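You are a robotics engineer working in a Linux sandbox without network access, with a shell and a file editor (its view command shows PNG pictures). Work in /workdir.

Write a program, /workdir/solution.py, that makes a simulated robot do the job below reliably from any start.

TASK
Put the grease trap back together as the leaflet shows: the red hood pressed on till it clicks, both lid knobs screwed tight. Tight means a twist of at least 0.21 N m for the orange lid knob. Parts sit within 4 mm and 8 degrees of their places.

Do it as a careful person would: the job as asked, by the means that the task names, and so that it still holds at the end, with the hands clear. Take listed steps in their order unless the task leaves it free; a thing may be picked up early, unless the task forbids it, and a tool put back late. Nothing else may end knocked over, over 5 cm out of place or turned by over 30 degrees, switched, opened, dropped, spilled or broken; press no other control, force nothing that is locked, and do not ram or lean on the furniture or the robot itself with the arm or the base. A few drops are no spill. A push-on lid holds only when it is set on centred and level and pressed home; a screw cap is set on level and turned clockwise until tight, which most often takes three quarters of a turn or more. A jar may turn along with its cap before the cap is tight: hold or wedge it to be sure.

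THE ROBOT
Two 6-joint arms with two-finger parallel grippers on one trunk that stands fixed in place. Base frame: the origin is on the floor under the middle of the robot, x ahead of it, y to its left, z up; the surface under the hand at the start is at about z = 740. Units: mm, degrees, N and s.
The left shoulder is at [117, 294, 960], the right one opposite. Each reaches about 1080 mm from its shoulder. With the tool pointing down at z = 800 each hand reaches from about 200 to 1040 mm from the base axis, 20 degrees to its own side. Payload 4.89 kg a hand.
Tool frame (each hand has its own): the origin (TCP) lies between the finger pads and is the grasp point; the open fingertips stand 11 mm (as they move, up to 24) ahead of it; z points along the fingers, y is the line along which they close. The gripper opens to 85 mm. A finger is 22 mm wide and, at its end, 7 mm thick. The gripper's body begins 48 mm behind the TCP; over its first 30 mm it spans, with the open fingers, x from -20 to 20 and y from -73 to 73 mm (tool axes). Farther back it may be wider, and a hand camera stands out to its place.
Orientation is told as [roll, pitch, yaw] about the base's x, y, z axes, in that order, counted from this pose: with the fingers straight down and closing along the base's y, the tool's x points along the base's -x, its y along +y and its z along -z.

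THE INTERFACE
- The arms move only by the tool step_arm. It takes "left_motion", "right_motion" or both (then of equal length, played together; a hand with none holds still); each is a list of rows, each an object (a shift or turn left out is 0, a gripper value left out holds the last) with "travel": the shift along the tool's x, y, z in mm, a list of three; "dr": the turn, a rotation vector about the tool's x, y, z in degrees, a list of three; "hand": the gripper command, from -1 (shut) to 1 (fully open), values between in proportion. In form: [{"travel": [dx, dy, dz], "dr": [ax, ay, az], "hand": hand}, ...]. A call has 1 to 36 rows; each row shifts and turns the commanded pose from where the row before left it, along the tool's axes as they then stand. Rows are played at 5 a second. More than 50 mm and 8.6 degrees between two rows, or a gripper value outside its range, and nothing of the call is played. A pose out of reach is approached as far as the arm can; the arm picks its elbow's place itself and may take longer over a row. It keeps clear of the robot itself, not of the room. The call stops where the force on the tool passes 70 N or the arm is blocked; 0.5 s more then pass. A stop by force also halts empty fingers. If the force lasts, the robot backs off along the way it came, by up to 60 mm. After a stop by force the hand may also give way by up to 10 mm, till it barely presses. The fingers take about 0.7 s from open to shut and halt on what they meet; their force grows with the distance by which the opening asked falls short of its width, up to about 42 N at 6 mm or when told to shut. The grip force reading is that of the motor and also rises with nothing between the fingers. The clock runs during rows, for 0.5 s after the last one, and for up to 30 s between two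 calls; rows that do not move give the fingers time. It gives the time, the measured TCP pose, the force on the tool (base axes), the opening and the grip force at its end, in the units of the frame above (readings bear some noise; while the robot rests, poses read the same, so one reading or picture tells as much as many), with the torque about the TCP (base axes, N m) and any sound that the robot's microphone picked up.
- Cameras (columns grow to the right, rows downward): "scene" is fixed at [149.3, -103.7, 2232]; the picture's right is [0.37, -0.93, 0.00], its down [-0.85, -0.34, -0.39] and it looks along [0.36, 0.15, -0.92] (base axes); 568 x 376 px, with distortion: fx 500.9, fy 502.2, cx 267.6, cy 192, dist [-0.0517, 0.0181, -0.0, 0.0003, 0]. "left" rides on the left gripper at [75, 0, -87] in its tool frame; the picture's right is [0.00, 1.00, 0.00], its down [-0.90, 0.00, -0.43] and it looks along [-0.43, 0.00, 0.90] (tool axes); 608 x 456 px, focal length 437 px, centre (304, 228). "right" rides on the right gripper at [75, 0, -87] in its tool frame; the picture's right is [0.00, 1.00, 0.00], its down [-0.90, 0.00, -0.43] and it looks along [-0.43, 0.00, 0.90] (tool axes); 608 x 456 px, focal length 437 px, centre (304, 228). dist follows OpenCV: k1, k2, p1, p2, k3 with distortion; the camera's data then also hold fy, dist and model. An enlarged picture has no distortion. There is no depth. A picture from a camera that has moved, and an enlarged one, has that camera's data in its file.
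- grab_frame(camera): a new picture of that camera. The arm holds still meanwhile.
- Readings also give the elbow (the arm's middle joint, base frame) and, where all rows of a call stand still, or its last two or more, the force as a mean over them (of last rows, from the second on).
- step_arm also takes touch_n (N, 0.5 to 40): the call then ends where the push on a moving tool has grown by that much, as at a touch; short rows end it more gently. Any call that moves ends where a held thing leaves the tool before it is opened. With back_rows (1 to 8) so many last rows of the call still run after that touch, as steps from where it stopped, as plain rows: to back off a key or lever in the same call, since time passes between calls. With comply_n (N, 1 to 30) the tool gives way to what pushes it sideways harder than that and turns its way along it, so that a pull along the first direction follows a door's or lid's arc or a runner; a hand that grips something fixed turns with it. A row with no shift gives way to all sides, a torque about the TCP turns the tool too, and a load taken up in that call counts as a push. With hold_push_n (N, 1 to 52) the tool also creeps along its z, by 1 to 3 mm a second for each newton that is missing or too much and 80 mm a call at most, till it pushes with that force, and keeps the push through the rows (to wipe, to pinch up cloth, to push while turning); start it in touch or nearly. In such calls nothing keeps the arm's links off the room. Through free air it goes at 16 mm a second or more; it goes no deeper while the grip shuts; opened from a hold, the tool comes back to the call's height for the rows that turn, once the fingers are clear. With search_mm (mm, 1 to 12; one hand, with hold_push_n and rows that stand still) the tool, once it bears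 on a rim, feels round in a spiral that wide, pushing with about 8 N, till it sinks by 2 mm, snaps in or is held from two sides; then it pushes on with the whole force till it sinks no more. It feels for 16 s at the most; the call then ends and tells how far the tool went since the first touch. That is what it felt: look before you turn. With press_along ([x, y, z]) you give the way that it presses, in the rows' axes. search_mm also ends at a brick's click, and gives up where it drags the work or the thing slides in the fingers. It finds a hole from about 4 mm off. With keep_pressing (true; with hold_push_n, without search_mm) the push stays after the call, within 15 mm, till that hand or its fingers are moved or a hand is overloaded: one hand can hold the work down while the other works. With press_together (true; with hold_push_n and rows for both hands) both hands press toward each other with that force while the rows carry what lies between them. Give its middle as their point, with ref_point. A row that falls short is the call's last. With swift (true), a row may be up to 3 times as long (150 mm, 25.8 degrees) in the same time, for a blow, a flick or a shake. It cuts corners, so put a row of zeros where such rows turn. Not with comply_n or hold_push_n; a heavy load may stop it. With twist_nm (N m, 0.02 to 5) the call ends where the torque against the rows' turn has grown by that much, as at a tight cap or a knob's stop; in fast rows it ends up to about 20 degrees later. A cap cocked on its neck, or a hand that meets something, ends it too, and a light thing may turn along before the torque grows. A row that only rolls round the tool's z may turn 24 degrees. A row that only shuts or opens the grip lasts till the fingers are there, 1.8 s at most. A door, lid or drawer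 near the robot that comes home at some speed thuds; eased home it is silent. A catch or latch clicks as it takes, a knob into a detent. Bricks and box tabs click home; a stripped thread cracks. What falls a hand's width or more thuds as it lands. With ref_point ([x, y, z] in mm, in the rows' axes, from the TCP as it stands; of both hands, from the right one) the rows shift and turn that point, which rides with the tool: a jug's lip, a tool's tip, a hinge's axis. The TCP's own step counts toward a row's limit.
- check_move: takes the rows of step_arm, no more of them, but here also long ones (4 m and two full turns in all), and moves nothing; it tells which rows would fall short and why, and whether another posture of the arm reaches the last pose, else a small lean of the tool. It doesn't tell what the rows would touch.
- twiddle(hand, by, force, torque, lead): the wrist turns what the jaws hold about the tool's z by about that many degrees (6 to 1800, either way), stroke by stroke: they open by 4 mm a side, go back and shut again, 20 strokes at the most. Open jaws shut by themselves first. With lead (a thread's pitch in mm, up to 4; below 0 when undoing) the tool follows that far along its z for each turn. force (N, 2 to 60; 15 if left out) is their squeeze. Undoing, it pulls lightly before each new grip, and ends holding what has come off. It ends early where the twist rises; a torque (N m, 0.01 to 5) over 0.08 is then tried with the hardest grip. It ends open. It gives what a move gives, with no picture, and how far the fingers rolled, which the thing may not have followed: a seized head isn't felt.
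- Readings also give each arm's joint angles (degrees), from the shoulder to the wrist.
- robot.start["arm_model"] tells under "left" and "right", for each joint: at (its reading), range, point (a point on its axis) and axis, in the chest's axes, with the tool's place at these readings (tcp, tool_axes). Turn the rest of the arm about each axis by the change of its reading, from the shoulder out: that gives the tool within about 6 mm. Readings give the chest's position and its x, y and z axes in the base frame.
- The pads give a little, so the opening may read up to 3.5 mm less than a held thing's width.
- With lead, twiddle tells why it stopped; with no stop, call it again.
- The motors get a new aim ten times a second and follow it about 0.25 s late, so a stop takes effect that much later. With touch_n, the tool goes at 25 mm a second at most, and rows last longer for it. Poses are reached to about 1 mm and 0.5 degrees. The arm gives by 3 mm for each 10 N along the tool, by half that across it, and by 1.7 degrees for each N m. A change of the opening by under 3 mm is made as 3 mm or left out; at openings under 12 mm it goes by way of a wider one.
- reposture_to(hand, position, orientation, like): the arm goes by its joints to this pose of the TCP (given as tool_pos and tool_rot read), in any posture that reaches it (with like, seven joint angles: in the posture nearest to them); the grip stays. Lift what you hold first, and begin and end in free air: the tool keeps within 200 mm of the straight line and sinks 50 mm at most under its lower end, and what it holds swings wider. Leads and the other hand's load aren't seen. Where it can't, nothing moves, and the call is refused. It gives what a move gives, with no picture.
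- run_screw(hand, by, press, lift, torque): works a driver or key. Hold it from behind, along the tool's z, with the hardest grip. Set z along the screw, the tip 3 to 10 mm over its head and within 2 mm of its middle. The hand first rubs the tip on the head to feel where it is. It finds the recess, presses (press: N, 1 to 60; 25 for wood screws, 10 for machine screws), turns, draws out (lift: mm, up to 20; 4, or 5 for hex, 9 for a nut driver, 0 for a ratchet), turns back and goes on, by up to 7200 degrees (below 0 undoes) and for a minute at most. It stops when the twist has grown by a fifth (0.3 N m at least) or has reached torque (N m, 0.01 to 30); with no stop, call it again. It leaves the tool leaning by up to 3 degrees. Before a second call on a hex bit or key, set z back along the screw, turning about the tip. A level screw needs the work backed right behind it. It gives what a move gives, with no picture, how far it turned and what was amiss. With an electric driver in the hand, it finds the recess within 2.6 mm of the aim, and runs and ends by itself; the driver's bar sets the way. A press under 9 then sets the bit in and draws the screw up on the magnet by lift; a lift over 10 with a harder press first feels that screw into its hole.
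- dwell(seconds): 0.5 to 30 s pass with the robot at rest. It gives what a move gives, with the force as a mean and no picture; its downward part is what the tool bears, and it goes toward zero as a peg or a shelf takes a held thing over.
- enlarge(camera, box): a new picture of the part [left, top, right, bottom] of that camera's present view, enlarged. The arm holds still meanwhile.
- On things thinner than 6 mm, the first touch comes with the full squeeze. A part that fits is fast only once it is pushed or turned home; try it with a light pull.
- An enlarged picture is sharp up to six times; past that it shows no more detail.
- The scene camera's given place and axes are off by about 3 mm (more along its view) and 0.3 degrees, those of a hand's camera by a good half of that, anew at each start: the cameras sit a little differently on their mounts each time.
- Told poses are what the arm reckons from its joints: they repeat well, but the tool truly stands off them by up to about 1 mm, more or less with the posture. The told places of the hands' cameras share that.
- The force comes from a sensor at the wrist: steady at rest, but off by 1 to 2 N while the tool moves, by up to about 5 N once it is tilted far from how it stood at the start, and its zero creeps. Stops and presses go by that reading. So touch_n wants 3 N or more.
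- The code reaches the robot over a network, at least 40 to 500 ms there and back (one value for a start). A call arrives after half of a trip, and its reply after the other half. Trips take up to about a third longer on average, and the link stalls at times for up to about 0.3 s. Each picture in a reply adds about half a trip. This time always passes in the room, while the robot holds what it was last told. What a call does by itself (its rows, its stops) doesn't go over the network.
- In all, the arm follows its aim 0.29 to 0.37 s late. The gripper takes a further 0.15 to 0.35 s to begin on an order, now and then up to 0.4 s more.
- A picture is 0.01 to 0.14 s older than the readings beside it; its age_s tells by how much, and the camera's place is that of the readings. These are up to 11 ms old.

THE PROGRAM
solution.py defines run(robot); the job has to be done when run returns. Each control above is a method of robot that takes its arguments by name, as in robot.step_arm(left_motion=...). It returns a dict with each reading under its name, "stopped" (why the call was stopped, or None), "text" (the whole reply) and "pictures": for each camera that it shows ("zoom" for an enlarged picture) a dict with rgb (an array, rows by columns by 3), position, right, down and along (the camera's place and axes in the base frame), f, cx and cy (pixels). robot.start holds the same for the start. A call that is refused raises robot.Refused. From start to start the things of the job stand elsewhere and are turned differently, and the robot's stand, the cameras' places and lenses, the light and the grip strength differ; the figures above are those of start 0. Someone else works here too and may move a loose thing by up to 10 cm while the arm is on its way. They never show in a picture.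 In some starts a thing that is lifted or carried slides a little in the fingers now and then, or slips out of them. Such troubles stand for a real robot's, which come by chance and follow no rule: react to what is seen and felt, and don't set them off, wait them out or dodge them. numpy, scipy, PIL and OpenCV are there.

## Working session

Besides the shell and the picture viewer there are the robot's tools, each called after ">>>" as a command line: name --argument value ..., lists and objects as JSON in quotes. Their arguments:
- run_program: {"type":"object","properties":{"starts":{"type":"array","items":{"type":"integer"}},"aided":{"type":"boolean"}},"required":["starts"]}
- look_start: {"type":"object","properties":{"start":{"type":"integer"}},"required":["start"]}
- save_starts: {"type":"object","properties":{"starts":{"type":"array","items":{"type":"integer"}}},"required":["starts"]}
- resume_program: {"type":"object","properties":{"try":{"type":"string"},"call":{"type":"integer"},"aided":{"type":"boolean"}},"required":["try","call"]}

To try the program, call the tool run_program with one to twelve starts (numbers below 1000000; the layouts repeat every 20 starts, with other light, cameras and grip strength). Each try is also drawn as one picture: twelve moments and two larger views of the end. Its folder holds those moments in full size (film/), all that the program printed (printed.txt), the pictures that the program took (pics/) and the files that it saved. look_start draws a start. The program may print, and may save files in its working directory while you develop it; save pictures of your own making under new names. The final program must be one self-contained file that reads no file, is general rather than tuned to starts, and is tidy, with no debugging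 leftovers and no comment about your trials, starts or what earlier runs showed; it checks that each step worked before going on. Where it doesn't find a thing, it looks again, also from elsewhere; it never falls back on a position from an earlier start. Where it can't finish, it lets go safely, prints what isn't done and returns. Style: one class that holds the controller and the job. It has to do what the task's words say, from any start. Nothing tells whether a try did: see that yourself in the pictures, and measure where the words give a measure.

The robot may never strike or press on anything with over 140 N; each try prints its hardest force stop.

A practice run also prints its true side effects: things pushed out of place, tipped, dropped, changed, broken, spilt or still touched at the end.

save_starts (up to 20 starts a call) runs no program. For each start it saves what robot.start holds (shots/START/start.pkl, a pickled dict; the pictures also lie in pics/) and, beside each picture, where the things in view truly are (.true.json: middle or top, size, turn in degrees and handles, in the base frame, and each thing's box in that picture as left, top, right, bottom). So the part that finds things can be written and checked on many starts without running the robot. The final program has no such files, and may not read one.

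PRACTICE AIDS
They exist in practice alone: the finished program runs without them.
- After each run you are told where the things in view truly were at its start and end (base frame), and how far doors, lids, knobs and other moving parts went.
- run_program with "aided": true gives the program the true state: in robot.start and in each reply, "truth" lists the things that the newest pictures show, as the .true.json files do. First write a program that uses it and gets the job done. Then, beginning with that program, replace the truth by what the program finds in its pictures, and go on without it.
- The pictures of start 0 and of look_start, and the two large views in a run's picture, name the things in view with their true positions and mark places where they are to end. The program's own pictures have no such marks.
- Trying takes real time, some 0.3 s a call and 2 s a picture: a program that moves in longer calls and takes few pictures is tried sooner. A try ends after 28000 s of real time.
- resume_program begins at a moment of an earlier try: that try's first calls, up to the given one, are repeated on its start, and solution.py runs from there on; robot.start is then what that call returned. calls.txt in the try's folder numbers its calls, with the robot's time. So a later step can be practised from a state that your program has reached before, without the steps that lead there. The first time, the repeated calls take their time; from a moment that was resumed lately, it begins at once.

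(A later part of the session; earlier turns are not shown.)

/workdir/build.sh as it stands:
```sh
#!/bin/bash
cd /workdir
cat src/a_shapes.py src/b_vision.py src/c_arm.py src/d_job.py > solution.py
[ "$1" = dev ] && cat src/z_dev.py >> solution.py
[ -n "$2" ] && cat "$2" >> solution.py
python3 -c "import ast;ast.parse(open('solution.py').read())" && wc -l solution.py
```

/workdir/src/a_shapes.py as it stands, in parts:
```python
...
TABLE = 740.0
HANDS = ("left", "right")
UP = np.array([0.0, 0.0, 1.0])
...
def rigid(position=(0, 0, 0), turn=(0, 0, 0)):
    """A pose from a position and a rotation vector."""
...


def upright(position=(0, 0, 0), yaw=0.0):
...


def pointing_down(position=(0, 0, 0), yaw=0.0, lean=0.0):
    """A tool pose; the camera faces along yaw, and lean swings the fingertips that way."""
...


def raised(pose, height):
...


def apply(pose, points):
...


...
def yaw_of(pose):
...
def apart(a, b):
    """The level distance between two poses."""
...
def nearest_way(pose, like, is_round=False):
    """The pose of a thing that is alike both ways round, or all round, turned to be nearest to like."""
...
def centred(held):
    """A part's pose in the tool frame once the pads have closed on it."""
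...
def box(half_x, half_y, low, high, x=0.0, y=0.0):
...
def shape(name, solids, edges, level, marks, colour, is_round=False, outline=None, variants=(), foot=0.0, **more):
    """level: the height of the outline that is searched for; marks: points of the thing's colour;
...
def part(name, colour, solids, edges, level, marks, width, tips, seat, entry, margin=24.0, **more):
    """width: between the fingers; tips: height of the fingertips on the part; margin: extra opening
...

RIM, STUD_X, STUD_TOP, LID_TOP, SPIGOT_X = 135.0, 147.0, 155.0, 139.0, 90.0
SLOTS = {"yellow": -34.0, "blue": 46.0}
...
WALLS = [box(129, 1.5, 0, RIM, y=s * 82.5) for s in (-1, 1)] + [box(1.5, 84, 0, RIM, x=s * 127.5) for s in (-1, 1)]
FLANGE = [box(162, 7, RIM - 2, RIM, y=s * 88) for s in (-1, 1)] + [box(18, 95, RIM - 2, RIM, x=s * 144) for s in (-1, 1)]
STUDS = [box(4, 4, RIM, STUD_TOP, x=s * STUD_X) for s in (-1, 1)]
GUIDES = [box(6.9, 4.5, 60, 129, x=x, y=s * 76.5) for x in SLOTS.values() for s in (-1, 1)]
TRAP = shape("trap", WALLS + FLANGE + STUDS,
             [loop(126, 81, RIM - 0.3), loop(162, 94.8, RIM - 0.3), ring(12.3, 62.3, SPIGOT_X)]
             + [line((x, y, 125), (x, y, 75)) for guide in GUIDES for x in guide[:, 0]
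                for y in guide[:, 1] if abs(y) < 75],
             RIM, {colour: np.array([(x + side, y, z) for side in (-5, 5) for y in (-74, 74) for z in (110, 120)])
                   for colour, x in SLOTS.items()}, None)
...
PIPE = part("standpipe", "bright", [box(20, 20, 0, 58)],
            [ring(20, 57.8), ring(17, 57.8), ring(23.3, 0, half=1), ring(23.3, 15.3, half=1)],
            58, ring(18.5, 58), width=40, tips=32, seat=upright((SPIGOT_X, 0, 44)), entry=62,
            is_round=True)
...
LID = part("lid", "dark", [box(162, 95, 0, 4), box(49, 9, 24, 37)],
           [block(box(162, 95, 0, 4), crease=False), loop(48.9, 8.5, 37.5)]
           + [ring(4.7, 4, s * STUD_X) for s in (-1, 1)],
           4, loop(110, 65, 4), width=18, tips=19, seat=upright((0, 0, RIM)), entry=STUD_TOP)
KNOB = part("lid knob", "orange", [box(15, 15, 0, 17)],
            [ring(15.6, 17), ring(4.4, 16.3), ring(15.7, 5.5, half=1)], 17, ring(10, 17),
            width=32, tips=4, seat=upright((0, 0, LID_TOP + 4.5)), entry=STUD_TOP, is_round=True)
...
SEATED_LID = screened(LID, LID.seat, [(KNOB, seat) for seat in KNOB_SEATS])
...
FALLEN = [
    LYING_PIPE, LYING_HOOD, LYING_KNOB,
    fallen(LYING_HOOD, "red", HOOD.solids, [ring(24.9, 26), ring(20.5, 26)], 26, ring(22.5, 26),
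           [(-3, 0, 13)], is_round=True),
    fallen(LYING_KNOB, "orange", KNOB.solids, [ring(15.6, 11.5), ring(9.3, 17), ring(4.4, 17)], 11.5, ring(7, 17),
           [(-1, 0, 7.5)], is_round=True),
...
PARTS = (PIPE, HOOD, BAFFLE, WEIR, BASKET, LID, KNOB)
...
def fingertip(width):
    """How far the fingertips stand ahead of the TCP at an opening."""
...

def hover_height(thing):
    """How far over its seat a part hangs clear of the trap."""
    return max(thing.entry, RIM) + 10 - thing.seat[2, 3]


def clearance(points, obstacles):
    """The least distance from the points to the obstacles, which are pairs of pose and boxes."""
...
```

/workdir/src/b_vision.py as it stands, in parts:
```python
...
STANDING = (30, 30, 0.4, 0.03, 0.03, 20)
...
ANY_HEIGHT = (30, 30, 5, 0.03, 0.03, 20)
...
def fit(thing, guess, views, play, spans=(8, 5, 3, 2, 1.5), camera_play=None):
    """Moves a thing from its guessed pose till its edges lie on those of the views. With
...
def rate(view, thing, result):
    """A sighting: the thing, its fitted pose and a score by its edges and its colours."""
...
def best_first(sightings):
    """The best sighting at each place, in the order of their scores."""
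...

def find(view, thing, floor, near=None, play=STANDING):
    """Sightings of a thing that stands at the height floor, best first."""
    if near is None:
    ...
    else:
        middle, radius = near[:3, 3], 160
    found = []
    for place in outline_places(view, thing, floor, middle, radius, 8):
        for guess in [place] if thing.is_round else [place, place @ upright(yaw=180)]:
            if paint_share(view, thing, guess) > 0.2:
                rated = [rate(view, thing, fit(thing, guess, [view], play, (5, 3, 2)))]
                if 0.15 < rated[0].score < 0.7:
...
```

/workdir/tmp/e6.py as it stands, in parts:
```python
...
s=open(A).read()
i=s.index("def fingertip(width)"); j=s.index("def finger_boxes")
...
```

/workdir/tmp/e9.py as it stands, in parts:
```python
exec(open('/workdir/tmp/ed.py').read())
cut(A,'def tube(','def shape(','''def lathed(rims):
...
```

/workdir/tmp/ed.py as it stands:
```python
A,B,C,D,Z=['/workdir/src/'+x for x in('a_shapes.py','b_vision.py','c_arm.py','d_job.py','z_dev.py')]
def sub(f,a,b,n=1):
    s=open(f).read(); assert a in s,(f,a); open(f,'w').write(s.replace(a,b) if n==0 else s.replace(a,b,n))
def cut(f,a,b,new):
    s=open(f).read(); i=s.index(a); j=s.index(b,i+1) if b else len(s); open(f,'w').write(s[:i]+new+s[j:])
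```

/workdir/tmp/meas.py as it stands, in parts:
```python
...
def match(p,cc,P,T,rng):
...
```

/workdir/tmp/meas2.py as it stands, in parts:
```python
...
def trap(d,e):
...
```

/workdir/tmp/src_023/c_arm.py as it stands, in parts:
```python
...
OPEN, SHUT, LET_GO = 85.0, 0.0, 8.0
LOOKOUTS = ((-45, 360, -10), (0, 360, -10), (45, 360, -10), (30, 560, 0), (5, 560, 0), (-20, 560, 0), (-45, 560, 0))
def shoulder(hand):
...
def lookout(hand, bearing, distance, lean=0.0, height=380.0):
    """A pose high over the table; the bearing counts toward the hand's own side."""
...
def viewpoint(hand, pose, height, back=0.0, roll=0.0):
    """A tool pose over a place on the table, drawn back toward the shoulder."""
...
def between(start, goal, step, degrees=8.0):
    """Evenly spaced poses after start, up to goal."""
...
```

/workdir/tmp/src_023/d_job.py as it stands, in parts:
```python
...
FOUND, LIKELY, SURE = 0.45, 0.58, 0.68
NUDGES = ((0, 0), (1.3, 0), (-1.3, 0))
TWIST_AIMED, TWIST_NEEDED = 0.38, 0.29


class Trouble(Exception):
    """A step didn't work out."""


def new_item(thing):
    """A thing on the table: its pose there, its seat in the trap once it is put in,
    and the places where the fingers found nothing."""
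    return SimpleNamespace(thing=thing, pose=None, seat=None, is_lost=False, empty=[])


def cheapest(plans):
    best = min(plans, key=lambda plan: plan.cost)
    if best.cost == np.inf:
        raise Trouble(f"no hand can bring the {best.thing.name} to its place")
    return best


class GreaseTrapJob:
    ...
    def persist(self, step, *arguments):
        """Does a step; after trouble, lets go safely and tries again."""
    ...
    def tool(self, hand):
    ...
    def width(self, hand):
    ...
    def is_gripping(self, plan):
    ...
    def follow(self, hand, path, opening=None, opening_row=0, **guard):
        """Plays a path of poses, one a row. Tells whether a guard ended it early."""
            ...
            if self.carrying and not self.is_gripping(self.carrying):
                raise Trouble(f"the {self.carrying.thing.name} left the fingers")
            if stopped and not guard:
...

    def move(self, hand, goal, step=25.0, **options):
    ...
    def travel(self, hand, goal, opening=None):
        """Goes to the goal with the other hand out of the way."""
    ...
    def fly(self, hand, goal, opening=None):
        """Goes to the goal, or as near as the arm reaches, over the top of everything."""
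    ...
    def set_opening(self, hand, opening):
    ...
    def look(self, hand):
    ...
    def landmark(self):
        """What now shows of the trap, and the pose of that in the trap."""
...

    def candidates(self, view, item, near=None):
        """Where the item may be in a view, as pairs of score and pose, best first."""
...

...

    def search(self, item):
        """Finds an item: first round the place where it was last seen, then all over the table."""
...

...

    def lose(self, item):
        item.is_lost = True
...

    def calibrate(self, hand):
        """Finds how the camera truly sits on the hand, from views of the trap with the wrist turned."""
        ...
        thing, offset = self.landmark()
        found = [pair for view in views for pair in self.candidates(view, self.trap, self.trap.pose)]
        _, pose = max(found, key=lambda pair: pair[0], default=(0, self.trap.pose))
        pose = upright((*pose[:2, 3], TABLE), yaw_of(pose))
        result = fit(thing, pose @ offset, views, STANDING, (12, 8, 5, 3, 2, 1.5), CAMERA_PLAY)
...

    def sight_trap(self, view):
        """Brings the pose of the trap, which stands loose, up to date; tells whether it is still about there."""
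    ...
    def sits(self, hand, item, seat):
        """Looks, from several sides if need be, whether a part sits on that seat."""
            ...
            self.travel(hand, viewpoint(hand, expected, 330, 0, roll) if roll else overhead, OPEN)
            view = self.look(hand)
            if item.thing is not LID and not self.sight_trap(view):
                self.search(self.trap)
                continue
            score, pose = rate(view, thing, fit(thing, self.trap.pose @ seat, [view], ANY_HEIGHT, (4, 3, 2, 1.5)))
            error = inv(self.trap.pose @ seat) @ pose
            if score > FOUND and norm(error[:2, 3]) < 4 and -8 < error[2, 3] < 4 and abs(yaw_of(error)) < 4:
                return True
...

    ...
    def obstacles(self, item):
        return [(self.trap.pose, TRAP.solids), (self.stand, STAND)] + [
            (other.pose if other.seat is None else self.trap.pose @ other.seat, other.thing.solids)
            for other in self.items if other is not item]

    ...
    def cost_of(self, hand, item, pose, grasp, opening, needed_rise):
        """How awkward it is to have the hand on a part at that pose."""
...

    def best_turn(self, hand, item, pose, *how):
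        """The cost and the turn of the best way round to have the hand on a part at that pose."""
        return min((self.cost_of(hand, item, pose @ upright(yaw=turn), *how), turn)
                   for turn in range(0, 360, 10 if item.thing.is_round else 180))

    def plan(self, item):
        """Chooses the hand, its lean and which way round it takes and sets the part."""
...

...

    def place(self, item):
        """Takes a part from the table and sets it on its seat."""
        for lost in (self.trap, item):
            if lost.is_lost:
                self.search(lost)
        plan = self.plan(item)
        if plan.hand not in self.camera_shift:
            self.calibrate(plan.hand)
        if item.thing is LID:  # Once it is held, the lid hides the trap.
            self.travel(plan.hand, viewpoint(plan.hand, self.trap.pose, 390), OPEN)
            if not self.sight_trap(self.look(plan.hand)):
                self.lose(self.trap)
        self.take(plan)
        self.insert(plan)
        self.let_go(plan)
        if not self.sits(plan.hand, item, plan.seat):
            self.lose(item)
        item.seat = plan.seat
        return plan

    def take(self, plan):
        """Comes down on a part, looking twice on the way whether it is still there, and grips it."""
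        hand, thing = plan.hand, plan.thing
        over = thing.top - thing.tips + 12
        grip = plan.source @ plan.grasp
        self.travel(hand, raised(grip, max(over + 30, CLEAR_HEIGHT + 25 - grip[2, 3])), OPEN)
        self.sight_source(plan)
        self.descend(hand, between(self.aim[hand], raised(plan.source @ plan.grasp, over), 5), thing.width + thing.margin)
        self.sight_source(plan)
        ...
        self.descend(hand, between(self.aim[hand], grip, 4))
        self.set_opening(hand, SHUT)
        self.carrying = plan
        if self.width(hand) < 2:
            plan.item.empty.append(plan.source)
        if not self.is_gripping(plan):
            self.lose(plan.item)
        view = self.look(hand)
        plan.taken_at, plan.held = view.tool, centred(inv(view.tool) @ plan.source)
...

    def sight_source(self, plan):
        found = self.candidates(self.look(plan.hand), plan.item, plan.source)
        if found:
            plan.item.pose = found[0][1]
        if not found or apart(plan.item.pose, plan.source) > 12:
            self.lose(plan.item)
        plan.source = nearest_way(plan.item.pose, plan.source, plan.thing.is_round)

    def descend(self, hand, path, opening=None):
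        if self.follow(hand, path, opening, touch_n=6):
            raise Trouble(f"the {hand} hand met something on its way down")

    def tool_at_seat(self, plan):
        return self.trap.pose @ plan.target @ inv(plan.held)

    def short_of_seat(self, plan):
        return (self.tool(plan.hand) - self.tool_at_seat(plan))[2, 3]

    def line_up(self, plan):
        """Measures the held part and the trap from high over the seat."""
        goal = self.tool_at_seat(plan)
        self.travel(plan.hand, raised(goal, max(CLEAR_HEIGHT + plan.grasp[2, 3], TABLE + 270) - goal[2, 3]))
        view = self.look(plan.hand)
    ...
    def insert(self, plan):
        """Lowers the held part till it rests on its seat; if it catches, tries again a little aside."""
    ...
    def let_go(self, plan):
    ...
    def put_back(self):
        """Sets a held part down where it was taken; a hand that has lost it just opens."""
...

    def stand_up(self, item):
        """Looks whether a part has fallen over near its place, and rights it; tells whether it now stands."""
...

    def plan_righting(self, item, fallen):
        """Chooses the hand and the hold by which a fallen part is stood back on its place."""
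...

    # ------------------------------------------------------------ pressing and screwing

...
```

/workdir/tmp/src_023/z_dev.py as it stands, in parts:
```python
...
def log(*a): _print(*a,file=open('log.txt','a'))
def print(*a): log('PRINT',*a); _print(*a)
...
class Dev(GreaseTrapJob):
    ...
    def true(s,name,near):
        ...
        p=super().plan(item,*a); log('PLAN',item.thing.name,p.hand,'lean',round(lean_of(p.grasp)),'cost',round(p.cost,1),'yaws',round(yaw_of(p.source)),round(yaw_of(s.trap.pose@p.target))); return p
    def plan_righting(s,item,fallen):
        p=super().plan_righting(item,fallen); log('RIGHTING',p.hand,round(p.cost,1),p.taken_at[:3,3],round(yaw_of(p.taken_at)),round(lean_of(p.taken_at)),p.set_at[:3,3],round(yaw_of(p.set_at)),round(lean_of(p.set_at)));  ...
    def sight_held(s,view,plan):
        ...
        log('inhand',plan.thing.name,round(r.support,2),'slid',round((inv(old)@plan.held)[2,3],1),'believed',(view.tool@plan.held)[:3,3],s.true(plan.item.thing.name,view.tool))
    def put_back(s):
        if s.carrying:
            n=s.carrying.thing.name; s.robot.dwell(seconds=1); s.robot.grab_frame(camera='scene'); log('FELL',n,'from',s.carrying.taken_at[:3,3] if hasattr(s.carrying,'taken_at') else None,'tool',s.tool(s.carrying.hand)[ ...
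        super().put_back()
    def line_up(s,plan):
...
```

```bash
cd /workdir && cat > tmp/e10.py <<'EOF'
exec(open('/workdir/tmp/ed.py').read())
sub(A,'''RIM, STUD_X, STUD_TOP, LID_TOP, SPIGOT_X = 135.0, 147.0, 155.0, 139.0, 90.0''','''SHEET, RIM, LID_TOP, STUD_TOP = 4.0, 135.0, 139.0, 155.0
STUD_X, SPIGOT_X = 147.0, 90.0''')
sub(A,'''TRAP = shape("trap", WALLS + FLANGE + STUDS,''','''TRAP = shape("trap", [box(129, 84, 0, SHEET)] + WALLS + FLANGE + STUDS,''')
sub(B,'''    found = []
    for place in outline_places''','''    found = []
    if near is not None:
        found.append(rate(view, thing, fit(thing, raised(near, floor - near[2, 3]), [view], STANDING)))
    for place in outline_places''')
sub(B,'def find(view, thing, floor, near=None, play=STANDING):','def find(view, thing, floor, near=None):')
sub(B,'fit(thing, guess, [view], play, (5, 3, 2))','fit(thing, guess, [view], STANDING, (5, 3, 2))')
cut(D,'class Trouble','def cheapest','''class Trouble(Exception):
    """A step didn't work out."""


class Slip(Trouble):
    """The held part has left the fingers."""


def new_item(thing):
    """A thing on the table: the way it rests and its pose there, the pose at which it was stored, its
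    seat in the trap once it is put in, and the places where the fingers found nothing."""
    return SimpleNamespace(thing=thing, way=thing, pose=None, home=None, seat=None, empty=[],
                           is_lost=False, has_fallen=False)


''')
sub(D,'raise Trouble(f"the {self.carrying.thing.name} left the fingers")','raise Slip(f"the {self.carrying.thing.name} left the fingers")')
cut(D,'    def candidates(','    def lose(','''    def pose_of(self, item):
        return item.pose if item.seat is None else self.trap.pose @ item.seat

    def sightings(self, view, item, near=None):
        """Where the item may be in a view, best first."""
        found = self.trap_sightings(view, near) if item is self.trap else self.part_sightings(view, item, near)
        return best_first(sighting for sighting in found if sighting.score >= FOUND)

    def trap_sightings(self, view, near):
        thing, offset = self.landmark()
        for sighting in find(view, thing, TABLE + offset[2, 3], near):
            pose = sighting.pose @ inv(offset)
            sighting.thing, sighting.pose = TRAP, nearest_way(pose, self.trap.pose) if thing is SEATED_LID else pose
            yield sighting

    def part_sightings(self, view, item, near):
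        thing, ways, floors = item.thing, [item.thing], [item.thing.foot]
        elsewhere = [(pose, np.array([box(8, 8, -10, 20)])) for pose in item.empty]
        elsewhere += [(self.pose_of(twin), thing.solids) for twin in self.items
                      if twin is not item and twin.thing is thing and twin.pose is not None]
        if item.has_fallen:
            ways += [way for way in FALLEN if way.name == thing.name]
            if near is not None and clearance([(*near[:2, 3], TABLE + 1)], self.obstacles(item)) == 0:
                floors = [max(thing.foot, SHEET)]
            floors += [thing.entry, RIM if thing is not KNOB else LID_TOP]
        else:
            elsewhere.append((self.trap.pose, np.array([box(150, 85, 0, RIM)])))
        for way, floor in itertools.product(ways, floors):
            for sighting in find(view, way, TABLE + floor, near):
                distance = apart(sighting.pose, self.trap.pose)
                sighting.score += 0.1 * (way is not thing)  # An upturned knob shows all the edges of an upright one.
                if distance < (750 if floor == floors[0] else 200) \\
                        and clearance([raised(sighting.pose, 5)[:3, 3]], elsewhere) > 0:
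                    yield sighting

    def survey(self):
        """Looks over the table with both hands and finds the trap and every part."""
        views = []
        for hand, place in itertools.product(HANDS, LOOKOUTS):
            self.travel(hand, lookout(hand, *place), OPEN)
            views.append(self.look(hand))
        for item in [self.trap] + self.items:
            found = best_first(sighting for view in views for sighting in self.sightings(view, item))
            item.pose = found[0].pose if found else None
            if not found or found[0].score < SURE:
                self.search(item)
        one, other = (item.pose for item in self.items if item.thing.foot)
        self.stand = upright((*(one + other)[:2, 3] / 2, TABLE), yaw_of(one))

    def search(self, item):
        """Finds an item: first round the place where it was last seen, then all over the table."""
        if item.pose is not None and self.inspect(item, item.pose):
            return
        for aside, hand, (bearing, distance, lean) in itertools.product((-1, 1), HANDS, LOOKOUTS):
            self.travel(hand, lookout(hand, bearing + 10 * aside, distance, lean + 8 * aside), OPEN)
            if any(self.inspect(item, sighting.pose) for sighting in self.sightings(self.look(hand), item)[:2]):
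                return
        raise Trouble(f"the {item.thing.name} is nowhere to be seen")

    def inspect(self, item, near):
        """Looks for the item round a pose, from up to three sides; tells whether it is there."""
        hand = min(HANDS, key=lambda hand: apart(near, rigid(shoulder(hand))) + 100 * (hand in self.parked))
        height = 240 + 0.5 * (item.thing.top + item.thing.solids[..., 0].max())
        for roll in (0, 70, -70):
            self.travel(hand, viewpoint(hand, near, height, 30, roll), OPEN)
            for best in self.sightings(self.look(hand), item, near)[:1]:
                if best.score >= (LIKELY if roll else SURE):
                    item.way, item.pose, item.is_lost = best.thing, best.pose, False
                    return True
                near = best.pose if best.score >= LIKELY else near
        return False

''')
sub(D,'''        found = [pair for view in views for pair in self.candidates(view, self.trap, self.trap.pose)]
        _, pose = max(found, key=lambda pair: pair[0], default=(0, self.trap.pose))
''','''        found = best_first(sighting for view in views for sighting in self.sightings(view, self.trap, self.trap.pose))
        pose = found[0].pose if found else self.trap.pose
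''')
sub(D,'''            score, pose = rate(view, thing, fit(thing, self.trap.pose @ seat, [view], ANY_HEIGHT, (4, 3, 2, 1.5)))
            error = inv(self.trap.pose @ seat) @ pose
            if score > FOUND and''','''            seen = rate(view, thing, fit(thing, self.trap.pose @ seat, [view], ANY_HEIGHT, (4, 3, 2, 1.5)))
            error = inv(self.trap.pose @ seat) @ seen.pose
            if seen.score > FOUND and''')
sub(D,'''            (other.pose if other.seat is None else self.trap.pose @ other.seat, other.thing.solids)
            for other in self.items if other is not item]''','''            (self.pose_of(other), other.thing.solids) for other in self.items if other is not item]''')
cut(D,'    def best_turn(','    def plan(','''    def best_turn(self, hand, item, pose, *how):
        """The cost and the turn of the best way round to have the hand on a part at that pose."""
        return min((self.cost_of(hand, item, pose @ upright(yaw=turn), *how), turn) for turn in turns_of(item.thing))

''')
sub(D,'''def cheapest(plans):''','''def turns_of(thing):
    """The turns on the table that leave a thing as it was."""
    return range(0, 360, 10 if thing.is_round else 180 if thing in PARTS else 360)


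def cheapest(plans):''')
cut(D,'    def place(','    def take(','''    def place(self, item):
        """Takes a part from the table and sets it on its seat."""
        for lost in (self.trap, item):
            if lost.is_lost:
                self.search(lost)
        while item.way is not item.thing:
            self.tip_up(self.plan_tipping(item))
        plan = self.plan(item)
        if plan.hand not in self.camera_shift:
            self.calibrate(plan.hand)
        if item.thing is LID and apart(item.pose, self.trap.pose) > 150:  # Once it is held, the lid hides the trap.
            self.travel(plan.hand, viewpoint(plan.hand, self.trap.pose, 390), OPEN)
            if not self.sight_trap(self.look(plan.hand)):
                self.lose(self.trap)
        self.take(plan)
        try:
            self.insert(plan)
        except Slip as slip:
            print(f"Trouble: {slip}.")
        self.let_go(plan)
        under_hand = upright((*self.aim[plan.hand][:2, 3], TABLE))
        if not self.sits(plan.hand, item, plan.seat):
            item.pose, item.has_fallen = under_hand, True
            self.lose(item)
        item.seat = plan.seat
        return plan

''')
sub(D,'''        view = self.look(hand)
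        plan.taken_at, plan.held = view.tool, centred(inv(view.tool) @ plan.source)
''','''        if not plan.item.has_fallen:
            plan.item.home = plan.source
        view = self.look(hand)
        plan.taken_at, plan.held = view.tool, centred(inv(view.tool) @ plan.source)
''')
sub(D,'''        self.set_opening(hand, SHUT)
        self.carrying = plan
        if self.width(hand) < 2:
            plan.item.empty.append(plan.source)
        if not self.is_gripping(plan):
            self.lose(plan.item)
''','''        self.grip(plan)
''')
cut(D,'    def sight_source(','    def tool_at_seat','''    def sight_source(self, plan):
        item = plan.item
        found = self.sightings(self.look(plan.hand), item, plan.source)
        if found:
            item.way, item.pose = found[0].thing, found[0].pose
        if not found or item.way is not item.thing or norm((item.pose - plan.source)[:3, 3]) > 12:
            self.lose(item)
        plan.source = nearest_way(item.pose, plan.source, plan.thing.is_round)

    def descend(self, hand, path, opening=None):
        if self.follow(hand, path, opening, touch_n=6) and norm((self.aim[hand] - path[-1])[:3, 3]) > 3:
            raise Trouble(f"the {hand} hand met something on its way down")

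    def grip(self, plan):
        self.set_opening(plan.hand, SHUT)
        self.carrying = plan
        if self.width(plan.hand) < 2:
            plan.item.empty.append(plan.source)
        if not self.is_gripping(plan):
            self.lose(plan.item)

''')
sub(D,'''        hand, thing = plan.hand, plan.thing
        for nudge in NUDGES:''','''        hand, thing = plan.hand, plan.thing
        plan.rest = self.trap.pose @ plan.seat
        for nudge in NUDGES:''')
cut(D,'    def stand_up(','    # ------------------------------------------------------------ pressing','''    def plan_tipping(self, item):
        """Chooses the hand and the hold by which a fallen part is set back on its place, a quarter turn on."""
        way, then, options = item.way, item.way.then, []
        opening = min(way.width + 24, OPEN)
        tipped = upright(yaw=90 * (then is item.thing)) @ rigid(then.solids[0].mean(axis=0), (0, -TIP, 0)) \\
            @ rigid(-way.solids[0].mean(axis=0))
        for hand, grasp, turn in itertools.product(HANDS, tipping_grasps(way), turns_of(item.thing)):
            target = item.home @ upright(yaw=turn)
            take_cost, take_turn = min((self.cost_of(hand, item, item.pose @ upright(yaw=yaw), grasp, opening, 70), yaw)
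                                       for yaw in turns_of(way))
            cost = take_cost + self.cost_of(hand, item, target, tipped @ grasp, opening, 70)
            if then is not item.thing:
                cost += self.cost_of(hand, item, target, tipping_grasps(then)[0], opening, 70)
            source = item.pose @ upright(yaw=take_turn)
            options.append(SimpleNamespace(
                cost=cost, item=item, thing=way, hand=hand, grasp=grasp, opening=opening, source=source, target=target,
                taken_at=source @ grasp, set_at=target @ tipped @ grasp))
        return cheapest(options)

    def tip_up(self, plan):
        """Takes a fallen part with the hand leaning one way, and sets it down with the hand leaning the other way."""
        hand, item, back = plan.hand, plan.item, rigid((0, 0, -70))
        before = plan.taken_at @ back
        self.travel(hand, raised(before, 90), plan.opening)
        self.descend(hand, between(self.aim[hand], before, 5) + between(before, plan.taken_at, 4))
        self.grip(plan)
        item.is_lost = True
        self.travel(hand, raised(plan.set_at, 30))
        self.move(hand, plan.set_at, 3, touch_n=4)
        self.carrying, item.way, item.pose = None, plan.thing.then, plan.target
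        self.set_opening(hand, plan.opening)
        self.move(hand, plan.set_at @ back, 8)
        if item.way is item.thing and not self.inspect(item, item.pose):
            self.lose(item)

''')
sub(A,'''def hover_height(thing):''','''def tipping_grasps(way):
    """The tool's poses on a fallen part from which it can lean over by a quarter turn."""
    return [pointing_down(hold, 0, -33) @ rigid(-fingertip(way.width) * UP) for hold in way.holds]


def hover_height(thing):''')
sub(D,'TWIST_AIMED,','TIP = 80.0\nTWIST_AIMED,')
sub(D,'''    return range(0, 360, 10 if thing.is_round else 180 if thing in PARTS else 360)''','''    return range(0, 360, 10 if thing.is_round else 360 if hasattr(thing, "then") else 180)''')
cut(Z,'    def candidates(','    def search(','''    def sightings(s,view,item,near=None):
        f=super().sightings(view,item,near)
        if f or near is not None: log('   cand',item.thing.name,[(round(float(a.score),2),[k for k,w in enumerate(FALLEN) if w is a.thing],*a.pose[:3,3].round(1).tolist(),round(float(yaw_of(a.pose)),1)) for a in f[:3]])
        return f
''')
sub(Z,'''    def plan_righting(s,item,fallen):
        p=super().plan_righting(item,fallen)''','''    def plan_tipping(s,item):
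        p=super().plan_tipping(item)''')
sub(Z,'''    def put_back(s):
        if s.carrying:
            n=s.carrying.thing.name; s.robot.dwell(seconds=1); s.robot.grab_frame(camera='scene'); log('FELL',n,'from',s.carrying.taken_at[:3,3] if hasattr(s.carrying,'taken_at') else None,'tool',s.tool(s.carrying.hand)[:3,3],s.true(n,s.tool(s.carrying.hand)))
        super().put_back()''','''    def let_go(s,plan):
        if s.carrying and not s.is_gripping(plan):
            n=plan.thing.name; log('FELL',n,'call',s.robot.n,'from',plan.source[:3,3],'tool',s.tool(plan.hand)[:3,3],'in trap',apply(inv(s.trap.pose),s.tool(plan.hand)[:3,3]))
        super().let_go(plan)''')
EOF
python3 tmp/e10.py && cat > tmp/x_resume.py <<'EOF'
class Res(Rec):
    """takes the state from a recorded view and goes on with the item that has just been dropped"""
    def run(s):
        import glob
        T=s.robot.start.get('truth'); 
        for path,k in STATES:
            d=pickle.load(open(path,'rb'))
            if norm(np.array(d['key'])-np.array(s.readings['left_tool_pos']+s.readings['right_tool_pos']))<3: break
EOF
./build.sh dev; grep -h DROPPED runs/024_start*/log.txt | cut -c1-170; ls runs | tail -12
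```

```text
1315 solution.py
DROPPED standpipe call 15 view 6 row (2, 17) lean 0 ('moved', 4, 'intrap', [401, 194, 29], 'tilt', 0)
DROPPED standpipe call 28 view 10 row (4, 17) lean 0 ('moved', 2, 'intrap', [401, 196, 29], 'tilt', 0)
DROPPED standpipe call 41 view 14 row (9, 17) lean 0 ('moved', 183, 'intrap', [248, 98, 29], 'tilt', 0)
DROPPED hood call 54 view 17 row (14, 23) lean 0 ('moved', 469, 'intrap', [679, -98, -715], 'tilt', 95)
DROPPED yellow weir plate call 65 view 21 row (11, 15) lean 0 ('moved', 264, 'intrap', [27, 0, 44], 'tilt', 131)
DROPPED blue baffle call 78 view 25 row (8, 13) lean 0 ('moved', 53, 'intrap', [196, -95, 22], 'tilt', 72)
DROPPED basket call 91 view 29 row (10, 21) lean 0 ('moved', 226, 'intrap', [408, -177, 40], 'tilt', 90)
DROPPED lid knob call 11 view 4 row (3, 21) lean 0 ('moved', 1, 'intrap', [-303, 302, 8], 'tilt', 0)
DROPPED lid knob call 24 view 8 row (11, 21) lean 0 ('moved', 224, 'intrap', [-96, 218, 22], 'tilt', 90)
DROPPED standpipe call 37 view 11 row (7, 17) lean 0 ('moved', 759, 'intrap', [-893, 526, -718], 'tilt', 95)
DROPPED hood call 48 view 15 row (7, 19) lean 0 ('moved', 76, 'intrap', [-255, 171, 13], 'tilt', 0)
DROPPED hood call 61 view 19 row (10, 17) lean 0 ('moved', 155, 'intrap', [-101, 153, 16], 'tilt', 171)
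DROPPED yellow weir plate call 74 view 23 row (8, 17) lean 0 ('moved', 106, 'intrap', [-79, 146, 25], 'tilt', 97)
DROPPED basket call 89 view 28 row (14, 17) lean 0 ('moved', 313, 'intrap', [12, 143, 65], 'tilt', 11)
DROPPED lid knob call 11 view 4 row (16, 15) lean 0 ('moved', 181, 'intrap', [-147, 0, 152], 'tilt', 0)
DROPPED standpipe call 24 view 8 row (16, 19) lean 6 ('moved', 192, 'intrap', [13, -24, 26], 'tilt', 95)
DROPPED hood call 37 view 12 row (9, 25) lean 0 ('moved', 90, 'intrap', [-246, -115, 13], 'tilt', 0)
DROPPED hood call 50 view 16 row (5, 17) lean 0 ('moved', 23, 'intrap', [-225, -113, 13], 'tilt', 0)
DROPPED hood call 63 view 20 row (7, 17) lean 0 ('moved', 25, 'intrap', [-201, -110, 13], 'tilt', 180)
DROPPED yellow weir plate call 76 view 24 row (7, 13) lean 0 ('moved', 53, 'intrap', [-229, 46, 98], 'tilt', 2)
DROPPED basket call 91 view 29 row (9, 17) lean 0 ('moved', 125, 'intrap', [-357, -48, 52], 'tilt', 0)
DROPPED standpipe call 15 view 6 row (9, 23) lean 0 ('moved', 369, 'intrap', [49, -158, 29], 'tilt', 0)
DROPPED standpipe call 28 view 10 row (11, 19) lean 0 ('moved', 73, 'intrap', [69, -86, 164], 'tilt', 0)
DROPPED yellow weir plate call 45 view 15 row (14, 13) lean 0 ('moved', 249, 'intrap', [-33, -8, 149], 'tilt', 36)
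DROPPED blue baffle call 58 view 19 row (16, 15) lean 0 ('moved', 293, 'intrap', [58, -22, 84], 'tilt', 96)
DROPPED basket call 71 view 23 row (14, 21) lean 0 ('moved', 135, 'intrap', [-354, -34, 55], 'tilt', 2)
DROPPED lid knob call 11 view 4 row (15, 17) lean 0 ('moved', 320, 'intrap', [-148, 22, 143], 'tilt', 0)
DROPPED standpipe call 24 view 8 row (3, 13) lean 0 ('moved', 115, 'intrap', [-5, 290, 22], 'tilt', 95)
DROPPED hood call 37 view 12 row (11, 17) lean 0 ('moved', 224, 'intrap', [10, 111, 13], 'tilt', 0)
DROPPED yellow weir plate call 56 view 18 row (16, 19) lean 0 ('moved', 293, 'intrap', [-28, -8, 8], 'tilt', 87)
DROPPED blue baffle call 69 view 22 row (14, 19) lean 0 ('moved', 213, 'intrap', [47, -10, 83], 'tilt', 111)
DROPPED basket call 82 view 26 row (12, 23) lean 0 ('moved', 102, 'intrap', [-68, 515, 40], 'tilt', 90)
DROPPED standpipe call 16 view 6 row (2, 19) lean 0 ('moved', 15, 'intrap', [-231, -168, 29], 'tilt', 0)
DROPPED standpipe call 29 view 10 row (8, 19) lean 0 ('moved', 55, 'intrap', [-272, -133, 22], 'tilt', 95)
DROPPED hood call 42 view 14 row (16, 23) lean 0 ('moved', 554, 'intrap', [97, 52, 29], 'tilt', 95)
DROPPED yellow weir plate call 55 view 18 row (2, 15) lean 0 ('moved', 3, 'intrap', [-321, -3, 60], 'tilt', 0)
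DROPPED blue baffle call 68 view 22 row (8, 15) lean 0 ('moved', 69, 'intrap', [-202, -1, 21], 'tilt', 88)
DROPPED basket call 81 view 26 row (7, 17) lean 0 ('moved', 66, 'intrap', [-340, 168, 52], 'tilt', 0)
DROPPED lid knob call 11 view 4 row (2, 21) lean 0 ('moved', 1, 'intrap', [-356, -22, 8], 'tilt', 0)
DROPPED lid knob call 24 view 8 row (2, 21) lean 0 ('moved', 1, 'intrap', [-356, -21, 8], 'tilt', 0)
DROPPED lid knob call 37 view 12 row (12, 21) lean 0 ('moved', 462, 'intrap', [108, -39, 12], 'tilt', 0)
DROPPED standpipe call 50 view 16 row (5, 23) lean 0 ('moved', 2, 'intrap', [-438, -16, 29], 'tilt', 0)
DROPPED standpipe call 63 view 20 row (3, 21) lean 0 ('moved', 0, 'intrap', [-436, -18, 29], 'tilt', 0)
DROPPED standpipe call 76 view 24 row (8, 23) lean 0 ('moved', 139, 'intrap', [-572, -21, 22], 'tilt', 95)
DROPPED hood call 89 view 28 row (14, 21) lean 0 ('moved', 208, 'intrap', [-70, -39, 17], 'tilt', 0)
DROPPED yellow weir plate call 102 view 32 row (12, 15) lean 0 ('moved', 250, 'intrap', [-47, 25, 72], 'tilt', 90)
DROPPED blue baffle call 115 view 36 row (14, 15) lean 0 ('moved', 311, 'intrap', [60, 17, 84], 'tilt', 90)
DROPPED basket call 128 view 40 row (11, 17) lean 0 ('moved', 151, 'intrap', [-288, 118, 80], 'tilt', 55)
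DROPPED lid knob call 11 view 4 row (6, 17) lean 0 ('moved', 17, 'intrap', [-464, -166, 8], 'tilt', 0)
DROPPED lid knob call 24 view 8 row (15, 17) lean 0 ('moved', 247, 'intrap', [-273, -10, 8], 'tilt', 180)
DROPPED standpipe call 37 view 11 row (3, 21) lean 0 ('moved', 880, 'intrap', [-424, -1090, -718], 'tilt', 95)
DROPPED hood call 48 view 15 row (7, 15) lean 0 ('moved', 33, 'intrap', [31, -151, 13], 'tilt', 0)
DROPPED hood call 61 view 19 row (14, 19) lean 0 ('moved', 115, 'intrap', [95, -56, 29], 'tilt', 92)
DROPPED yellow weir plate call 74 view 23 row (11, 15) lean 0 ('moved', 196, 'intrap', [-99, -12, 146], 'tilt', 44)
DROPPED blue baffle call 87 view 27 row (3, 15) lean 0 ('moved', 44, 'intrap', [-207, -78, 64], 'tilt', 3)
DROPPED basket call 100 view 31 row (15, 17) lean 0 ('moved', 378, 'intrap', [-44, -6, 113], 'tilt', 117)
023_start34
023_start35
023_start41
023_start42
024_start11
024_start12
024_start14
024_start16
024_start17
024_start3
024_start7
024_start9
```

```bash
cd /workdir && cat > tmp/mk_resume.py <<'EOF'
import re,json
S=[('024_start17',24,8,0),('024_start3',29,10,0),('024_start7',76,24,0),('024_start14',24,8,0),('024_start14',63,20,1),('024_start12',61,19,1),('024_start9',24,8,6),('024_start7',89,28,1),('024_start11',91,29,4),('024_start17',82,26,4),('024_start16',28,10,0),('024_start7',37,12,6),('024_start12',24,8,6),('024_start3',42,14,1)]
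T={}
for run,call,view,k in S:
    for l in open(f'runs/{run}/log.txt'):
        m=re.match(r'\s+#(\d+) ([\d.]+)',l)
        if m and int(m[1])==call: T[float(m[2])]=(f'/workdir/runs/{run}/v{view:03d}.pkl',k)
print(T)
open('tmp/x_resume.py','w').write('STATES=%r\n'%T+'''
class Res(Rec):
    def run(s):
        path,k=STATES[min(STATES,key=lambda t:abs(t-s.readings['time_s']))]; log('STATE',path,k)
        d=pickle.load(open(path,'rb')); s.trap.pose=d['trap']
        for it,(n,p,seat) in zip(s.items,d['items']): it.pose,it.seat,it.home=p,seat,p
        a,b=(i.pose for i in s.items if i.thing.foot); s.stand=upright((*(a+b)[:2,3]/2,TABLE),yaw_of(a))
        s.camera_shift={h:np.eye(4) for h in HANDS} if k else {}
        it=s.items[k]; it.is_lost=it.has_fallen=True; it.pose=upright((*s.aim[d['hand']][:2,3],TABLE))
        try: s.persist(s.place,it)
        except StopIteration: pass
    def insert(s,plan):
        if plan.thing is PIPE: return super().insert(plan)
        s.fly(plan.hand,raised(s.aim[plan.hand],60)); v=s.look(plan.hand)
        log('HELD',(v.tool@plan.held)[:3,3],s.true(plan.thing.name,v.tool)); raise StopIteration
ATTEMPTS=3
EXTRA=Res
''')
EOF
python3 tmp/mk_resume.py && ./build.sh dev tmp/x_resume.py
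```

```text
{52.9: ('/workdir/runs/024_start17/v008.pkl', 0), 69.3: ('/workdir/runs/024_start3/v010.pkl', 0), 153.7: ('/workdir/runs/024_start7/v024.pkl', 0), 62.0: ('/workdir/runs/024_start14/v008.pkl', 0), 153.2: ('/workdir/runs/024_start14/v020.pkl', 1), 140.7: ('/workdir/runs/024_start12/v019.pkl', 1), 59.6: ('/workdir/runs/024_start9/v008.pkl', 6), 182.3: ('/workdir/runs/024_start7/v028.pkl', 1), 213.3: ('/workdir/runs/024_start11/v029.pkl', 4), 165.4: ('/workdir/runs/024_start17/v026.pkl', 4), 72.2: ('/workdir/runs/024_start16/v010.pkl', 0), 79.6: ('/workdir/runs/024_start7/v012.pkl', 6), 58.4: ('/workdir/runs/024_start12/v008.pkl', 6), 97.2: ('/workdir/runs/024_start3/v014.pkl', 1)}
1333 solution.py
```

>>> resume_program --try "024_start17" --call 24 --aided true

```text
start 17: the program ran to its end; ended at 149 s after 37 calls; force stops 0; side effects: none; picture: runs/025_start17/film.png
truly, at the start (base frame, mm): steel grease trap middle [672.0, 33.0, 817.0], turned -5.0 degrees; yellow weir plate middle [821.0, 259.0, 800.0], turned -105.0 degrees; blue baffle middle [808.0, 211.0, 809.0], turned -105.0 degrees; green strainer basket middle [703.0, 465.0, 792.0], turned 122.0 degrees; white standpipe middle [667.0, 209.0, 769.0], turned 101.0 degrees; grey trap lid middle [702.0, -293.0, 759.0], turned 10.0 degrees; red pipe hood middle [507.0, 269.0, 753.0], turned -75.0 degrees; orange lid knob middle [579.0, 383.0, 748.0], turned -116.0 degrees; orange lid knob middle [685.0, -459.0, 748.0], turned 103.0 degrees; baffle stand middle [815.0, 235.0, 756.0], turned -105.0 degrees; blue stacking post middle [670.0, 630.0, 775.0], turned -90.0 degrees
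truly, at the end (base frame, mm): steel grease trap middle [672.0, 33.0, 817.0], turned -5.0 degrees; yellow weir plate middle [821.0, 259.0, 800.0], turned -105.0 degrees; blue baffle middle [808.0, 211.0, 809.0], turned -105.0 degrees; green strainer basket middle [703.0, 465.0, 792.0], turned 122.0 degrees; white standpipe middle [762.0, 24.0, 813.0], turned -20.0 degrees; grey trap lid middle [702.0, -293.0, 759.0], turned 10.0 degrees; red pipe hood middle [507.0, 269.0, 753.0], turned -75.0 degrees; orange lid knob middle [526.0, 68.0, 883.0], turned -148.0 degrees; orange lid knob middle [685.0, -459.0, 748.0], turned 103.0 degrees; leaflet middle [1018.0, -74.0, 873.0], turned -94.0 degrees; baffle stand middle [815.0, 235.0, 756.0], turned -105.0 degrees
```

```bash
cd /workdir && cut -c1-190 runs/025_start17/log.txt | head -60
```

```text
STATE /workdir/runs/024_start17/v008.pkl 0
SEARCH standpipe
   #1 54.4 r 4 {} [412.4, -716.1, 1119.5] [0.3, 0.0, -40.1] F [0.5, 1.1, -0.1] [-0.14, 0.08, -0.01] w 85.1
   #2 56.0 l 4 {} [654.7, 189.5, 1019.2] [0.0, 0.1, -21.5] F [-0.2, -0.2, -0.5] [0.02, -0.03, -0.01] w 84.8
   view 1  left
   cand standpipe [(0.82, [0], 693.7, 320.8, 739.7, 76.4)]
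RIGHTING left 25.5 [696.6 332.8 773.8] 76 -33 [662.3 216.4 781.3] -49 47
   #4 61.7 l 18 {} [705.4, 369.9, 922.7] [0.1, 32.9, 76.3] F [0.0, 0.0, 0.1] [0.02, 0.0, 0.03] w 64.1
   #5 69.7 l 36 {'touch_n': 6} [696.6, 334.8, 776.9] [0.1, 32.9, 76.3] F [-0.8, -0.3, 0.5] [0.08, -0.11, 0.09] w 64.1
   #6 71.1 l 3 {'touch_n': 6} [696.6, 333.4, 773.7] [0.1, 32.9, 76.3] F [-1.1, -0.2, 0.3] [0.06, -0.15, 0.13] w 64.1
   #7 73.3 l 1 {} [696.3, 333.2, 773.9] [0.1, 32.9, 76.5] F [-1.5, 0.1, 3.5] [0.0, -0.11, 0.1] w 40.0
   #8 81.1 l 35 {} [662.4, 216.6, 810.6] [0.1, -47.1, -48.9] F [-1.8, 0.4, -0.8] [-0.04, -0.17, 0.15] w 40.0
   #9 83.8 l 12 {'touch_n': 4} [663.0, 216.5, 787.9] [0.1, -47.1, -48.9] F [-1.8, 0.5, 0.1] [-0.02, -0.16, 0.15] w 40.0 stopped in row 10 (left hand): the force on the tool changed by as muc
   #10 85.3 l 1 {} [663.0, 216.5, 787.9] [0.1, -47.1, -48.9] F [-1.4, 0.5, -0.2] [-0.02, -0.1, 0.1] w 64.1
   #11 88.2 l 11 {} [628.2, 254.6, 828.4] [0.1, -47.1, -48.9] F [-1.9, 0.0, -0.8] [-0.04, -0.21, 0.15] w 64.1
   #12 92.0 l 15 {} [639.2, 220.3, 1018.7] [0.0, 0.0, -19.2] F [0.2, 0.1, -0.6] [-0.02, 0.03, 0.02] w 84.8
   view 2  left
   cand standpipe [(1.0, [], 667.8, 208.9, 739.6, -139.0), (0.54, [0], 522.6, 56.0, 740.0, 81.1), (0.48, [0], 529.0, 84.2, 802.0, 81.7)]
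PLAN standpipe left lean 0 cost 2.4 yaws -9 -5
   #14 95.5 l 6 {} [527.7, 124.3, 1090.9] [-0.1, 0.1, -32.4] F [0.1, -0.1, 0.1] [0.0, 0.02, 0.0] w 84.8
   view 3  left
   #16 100.2 l 18 {} [672.1, 33.6, 1130.7] [-0.1, -0.3, -147.5] F [0.1, 0.1, -0.8] [-0.03, 0.0, 0.0] w 84.8
   view 4  left
   #18 104.8 l 18 {} [671.9, 32.8, 1130.7] [0.1, 0.0, -32.2] F [0.5, 0.3, -0.1] [-0.03, 0.07, 0.01] w 84.8
   view 5  left
   #20 109.4 l 18 {} [672.0, 32.6, 1130.7] [0.1, -0.1, 82.5] F [-0.2, 0.2, 0.0] [-0.03, -0.05, 0.02] w 84.8
   view 6  left
   cand trap [(0.85, [], 671.3, 33.3, 738.8, -5.2)]
   cand trap [(0.91, [], 671.7, 31.6, 738.6, -5.1)]
   cand trap [(0.84, [], 672.1, 32.9, 739.1, -5.4)]
   cand trap [(0.81, [], 671.2, 34.1, 738.6, -5.4)]
calib left [-0.97, 0.2, -3.45, 0.0, 0.07, -0.05] [672.   32.7 739.9] -5.19
   #22 114.0 l 14 {} [668.2, 208.9, 955.5] [0.3, -0.1, -9.2] F [-0.4, -0.3, 0.0] [0.03, -0.07, 0.01] w 84.8
   view 7  left
   cand standpipe [(0.97, [], 667.0, 208.8, 739.6, -9.0)]
   #24 121.2 l 27 {'touch_n': 6} [668.4, 209.0, 832.6] [0.3, -0.1, -9.1] F [0.3, -0.1, -0.6] [0.01, 0.05, 0.01] w 64.1
   view 8  left
   cand standpipe [(0.97, [], 667.0, 208.9, 739.5, 0.0)]
   #26 123.6 l 5 {} [668.3, 208.9, 828.7] [-0.1, 0.2, -9.2] F [0.4, -0.3, -0.3] [0.04, 0.06, 0.01] w 64.1
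   #27 126.6 l 11 {'touch_n': 6} [667.9, 209.2, 794.3] [-0.1, 0.2, -9.1] F [0.0, 0.1, -0.1] [-0.02, -0.01, 0.02] w 64.1
   #28 128.8 l 1 {} [668.0, 209.3, 794.5] [-0.3, 0.0, -9.2] F [0.3, -0.3, -0.2] [0.03, 0.06, 0.02] w 39.6
   view 9  left
   #30 132.8 l 15 {} [762.4, 25.0, 1010.2] [-0.1, -0.3, -5.5] F [-0.3, -0.2, -0.9] [0.01, -0.03, -0.01] w 39.6
   view 10  left
inhand standpipe 0.94 slid 0.0 believed [761.7  25.  955.2] ([761.0, 25.0, 985.0], -21.0, 1, [956.0, 1014.0])
trap 0.94 [672.2  32.4 739.8] -5.21 change [0.21, -0.28, -0.03, -0.0, 0.0, -0.02]
   #32 135.5 l 8 {} [763.4, 24.6, 940.1] [0.0, 0.0, -5.1] F [-0.2, 0.3, -0.6] [-0.06, -0.04, 0.02] w 39.6
   #33 143.5 l 36 {'touch_n': 4} [762.7, 23.8, 838.6] [0.0, 0.0, -5.1] F [-0.1, -0.4, 0.1] [0.03, -0.02, 0.01] w 39.6 stopped in row 36 (left hand): the force on the tool changed by as much 
inserted standpipe -0.2 off [-0.  -0.3]
   #34 144.9 l 1 {} [762.7, 23.8, 838.6] [0.0, 0.0, -5.1] F [0.2, -0.4, -0.5] [0.04, 0.02, 0.01] w 48.8
   #35 146.8 l 6 {} [762.8, 23.8, 874.4] [0.0, 0.0, -5.1] F [-0.6, 0.3, -0.5] [-0.04, -0.1, 0.0] w 48.8
   #36 149.0 l 7 {} [761.3, 25.2, 1019.9] [-0.1, -0.2, -5.1] F [0.3, 0.4, -0.4] [-0.07, 0.03, 0.0] w 85.1
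   view 11  left
trap 0.9 [672.   32.5 739.9] -5.2 change [-0.27, 0.13, 0.06, -0.0, -0.0, 0.01]
sits standpipe True looks 1 ([762.0, 24.0, 813.0], -20.0, 0, [784.0, 842.0])
```

>>> resume_program --try "024_start9" --call 24 --aided true

```text
start 9: the program ran to its end; ended at 161 s after 33 calls; force stops 0; side effects: trap thumb nut is still touched; picture: runs/026_start9/film.png
truly, at the start (base frame, mm): steel grease trap middle [726.0, 45.0, 817.0], turned -89.0 degrees; yellow weir plate middle [616.0, 313.0, 800.0], turned -104.0 degrees; blue baffle middle [603.0, 265.0, 809.0], turned -104.0 degrees; green strainer basket middle [704.0, 465.0, 792.0], turned -161.0 degrees; white standpipe middle [511.0, 437.0, 769.0], turned 132.0 degrees; grey trap lid middle [825.0, -299.0, 759.0], turned -179.0 degrees; red pipe hood middle [544.0, 5.0, 753.0], turned -119.0 degrees; orange lid knob middle [542.0, 519.0, 748.0], turned 137.0 degrees; orange lid knob middle [570.0, -299.0, 748.0], turned -99.0 degrees; baffle stand middle [609.0, 289.0, 756.0], turned -104.0 degrees; blue stacking post middle [670.0, 680.0, 775.0], turned -90.0 degrees; blue stacking post middle [740.0, 680.0, 775.0], turned -90.0 degrees; red clip middle [600.0, 675.0, 752.0], turned -90.0 degrees; yellow divider middle [665.0, 746.0, 776.0], turned 0.0 degrees
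truly, at the end (base frame, mm): steel grease trap middle [726.0, 45.0, 817.0], turned -89.0 degrees; yellow weir plate middle [616.0, 313.0, 800.0], turned -104.0 degrees; blue baffle middle [603.0, 265.0, 809.0], turned -104.0 degrees; green strainer basket middle [704.0, 465.0, 792.0], turned -161.0 degrees; white standpipe middle [511.0, 437.0, 769.0], turned 132.0 degrees; grey trap lid middle [825.0, -299.0, 759.0], turned -179.0 degrees; orange lid knob middle [550.0, 508.0, 808.0], turned -165.0 degrees; red clip middle [600.0, 675.0, 752.0], turned -90.0 degrees; blue stacking post middle [670.0, 680.0, 775.0], turned -90.0 degrees; baffle stand middle [609.0, 289.0, 756.0], turned -104.0 degrees; blue stacking post middle [740.0, 680.0, 775.0], turned -90.0 degrees; yellow divider middle [665.0, 746.0, 776.0], turned 0.0 degrees; yellow divider middle [665.0, 782.0, 776.0], turned 0.0 degrees; divider stand middle [665.0, 800.0, 753.0], turned -90.0 degrees
```

>>> resume_program --try "024_start14" --call 63 --aided true

```text
start 14: the program crashed; ended at 220 s after 21 calls; force stops 0; side effects: trap body is still touched; picture: runs/027_start14/film.png
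truly, at the start (base frame, mm): steel grease trap middle [626.0, 58.0, 817.0], turned -87.0 degrees; yellow weir plate middle [648.0, 339.0, 800.0], turned -82.0 degrees; blue baffle middle [655.0, 290.0, 809.0], turned -82.0 degrees; green strainer basket middle [508.0, 525.0, 792.0], turned 66.0 degrees; white standpipe middle [474.0, 185.0, 769.0], turned 107.0 degrees; grey trap lid middle [633.0, -248.0, 759.0], turned 0.0 degrees; red pipe hood middle [464.0, 380.0, 753.0], turned -7.0 degrees; orange lid knob middle [469.0, 306.0, 748.0], turned -68.0 degrees; orange lid knob middle [593.0, -431.0, 748.0], turned 39.0 degrees; baffle stand middle [652.0, 314.0, 756.0], turned -82.0 degrees; leaflet middle [926.0, 137.0, 873.0], turned -78.0 degrees
truly, at the end (base frame, mm): steel grease trap middle [626.0, 58.0, 817.0], turned -87.0 degrees; yellow weir plate middle [648.0, 339.0, 800.0], turned -82.0 degrees; blue baffle middle [655.0, 290.0, 809.0], turned -82.0 degrees; green strainer basket middle [508.0, 525.0, 792.0], turned 66.0 degrees; white standpipe middle [603.0, 44.0, 766.0], turned -1.0 degrees; grey trap lid middle [633.0, -248.0, 759.0], turned 0.0 degrees; red pipe hood middle [503.0, 278.0, 765.0], turned 63.0 degrees; orange lid knob middle [618.0, 205.0, 892.0], turned -116.0 degrees; orange lid knob middle [593.0, -431.0, 748.0], turned 39.0 degrees; baffle stand middle [652.0, 314.0, 756.0], turned -82.0 degrees; leaflet middle [926.0, 137.0, 873.0], turned -78.0 degrees; blue stacking post middle [620.0, 680.0, 775.0], turned -90.0 degrees; white roller middle [655.0, -785.0, 750.0], turned -90.0 degrees
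Trouble: the left hand met something on its way down.
Trouble: the left hand met something on its way down.
Trouble: the left hand met something on its way down.
Traceback (most recent call last):
  File "solution.py", line 1315, in run
    (EXTRA or Rec)(Spy(robot)).run()
    ~~~~~~~~~~~~~~~~~~~~~~~~~~~~~~^^
  File "solution.py", line 1326, in run
    try: s.persist(s.place,it)
         ~~~~~~~~~^^^^^^^^^^^^
  File "solution.py", line 696, in persist
    raise Trouble("out of attempts")
<run_path>.Trouble: out of attempts
```

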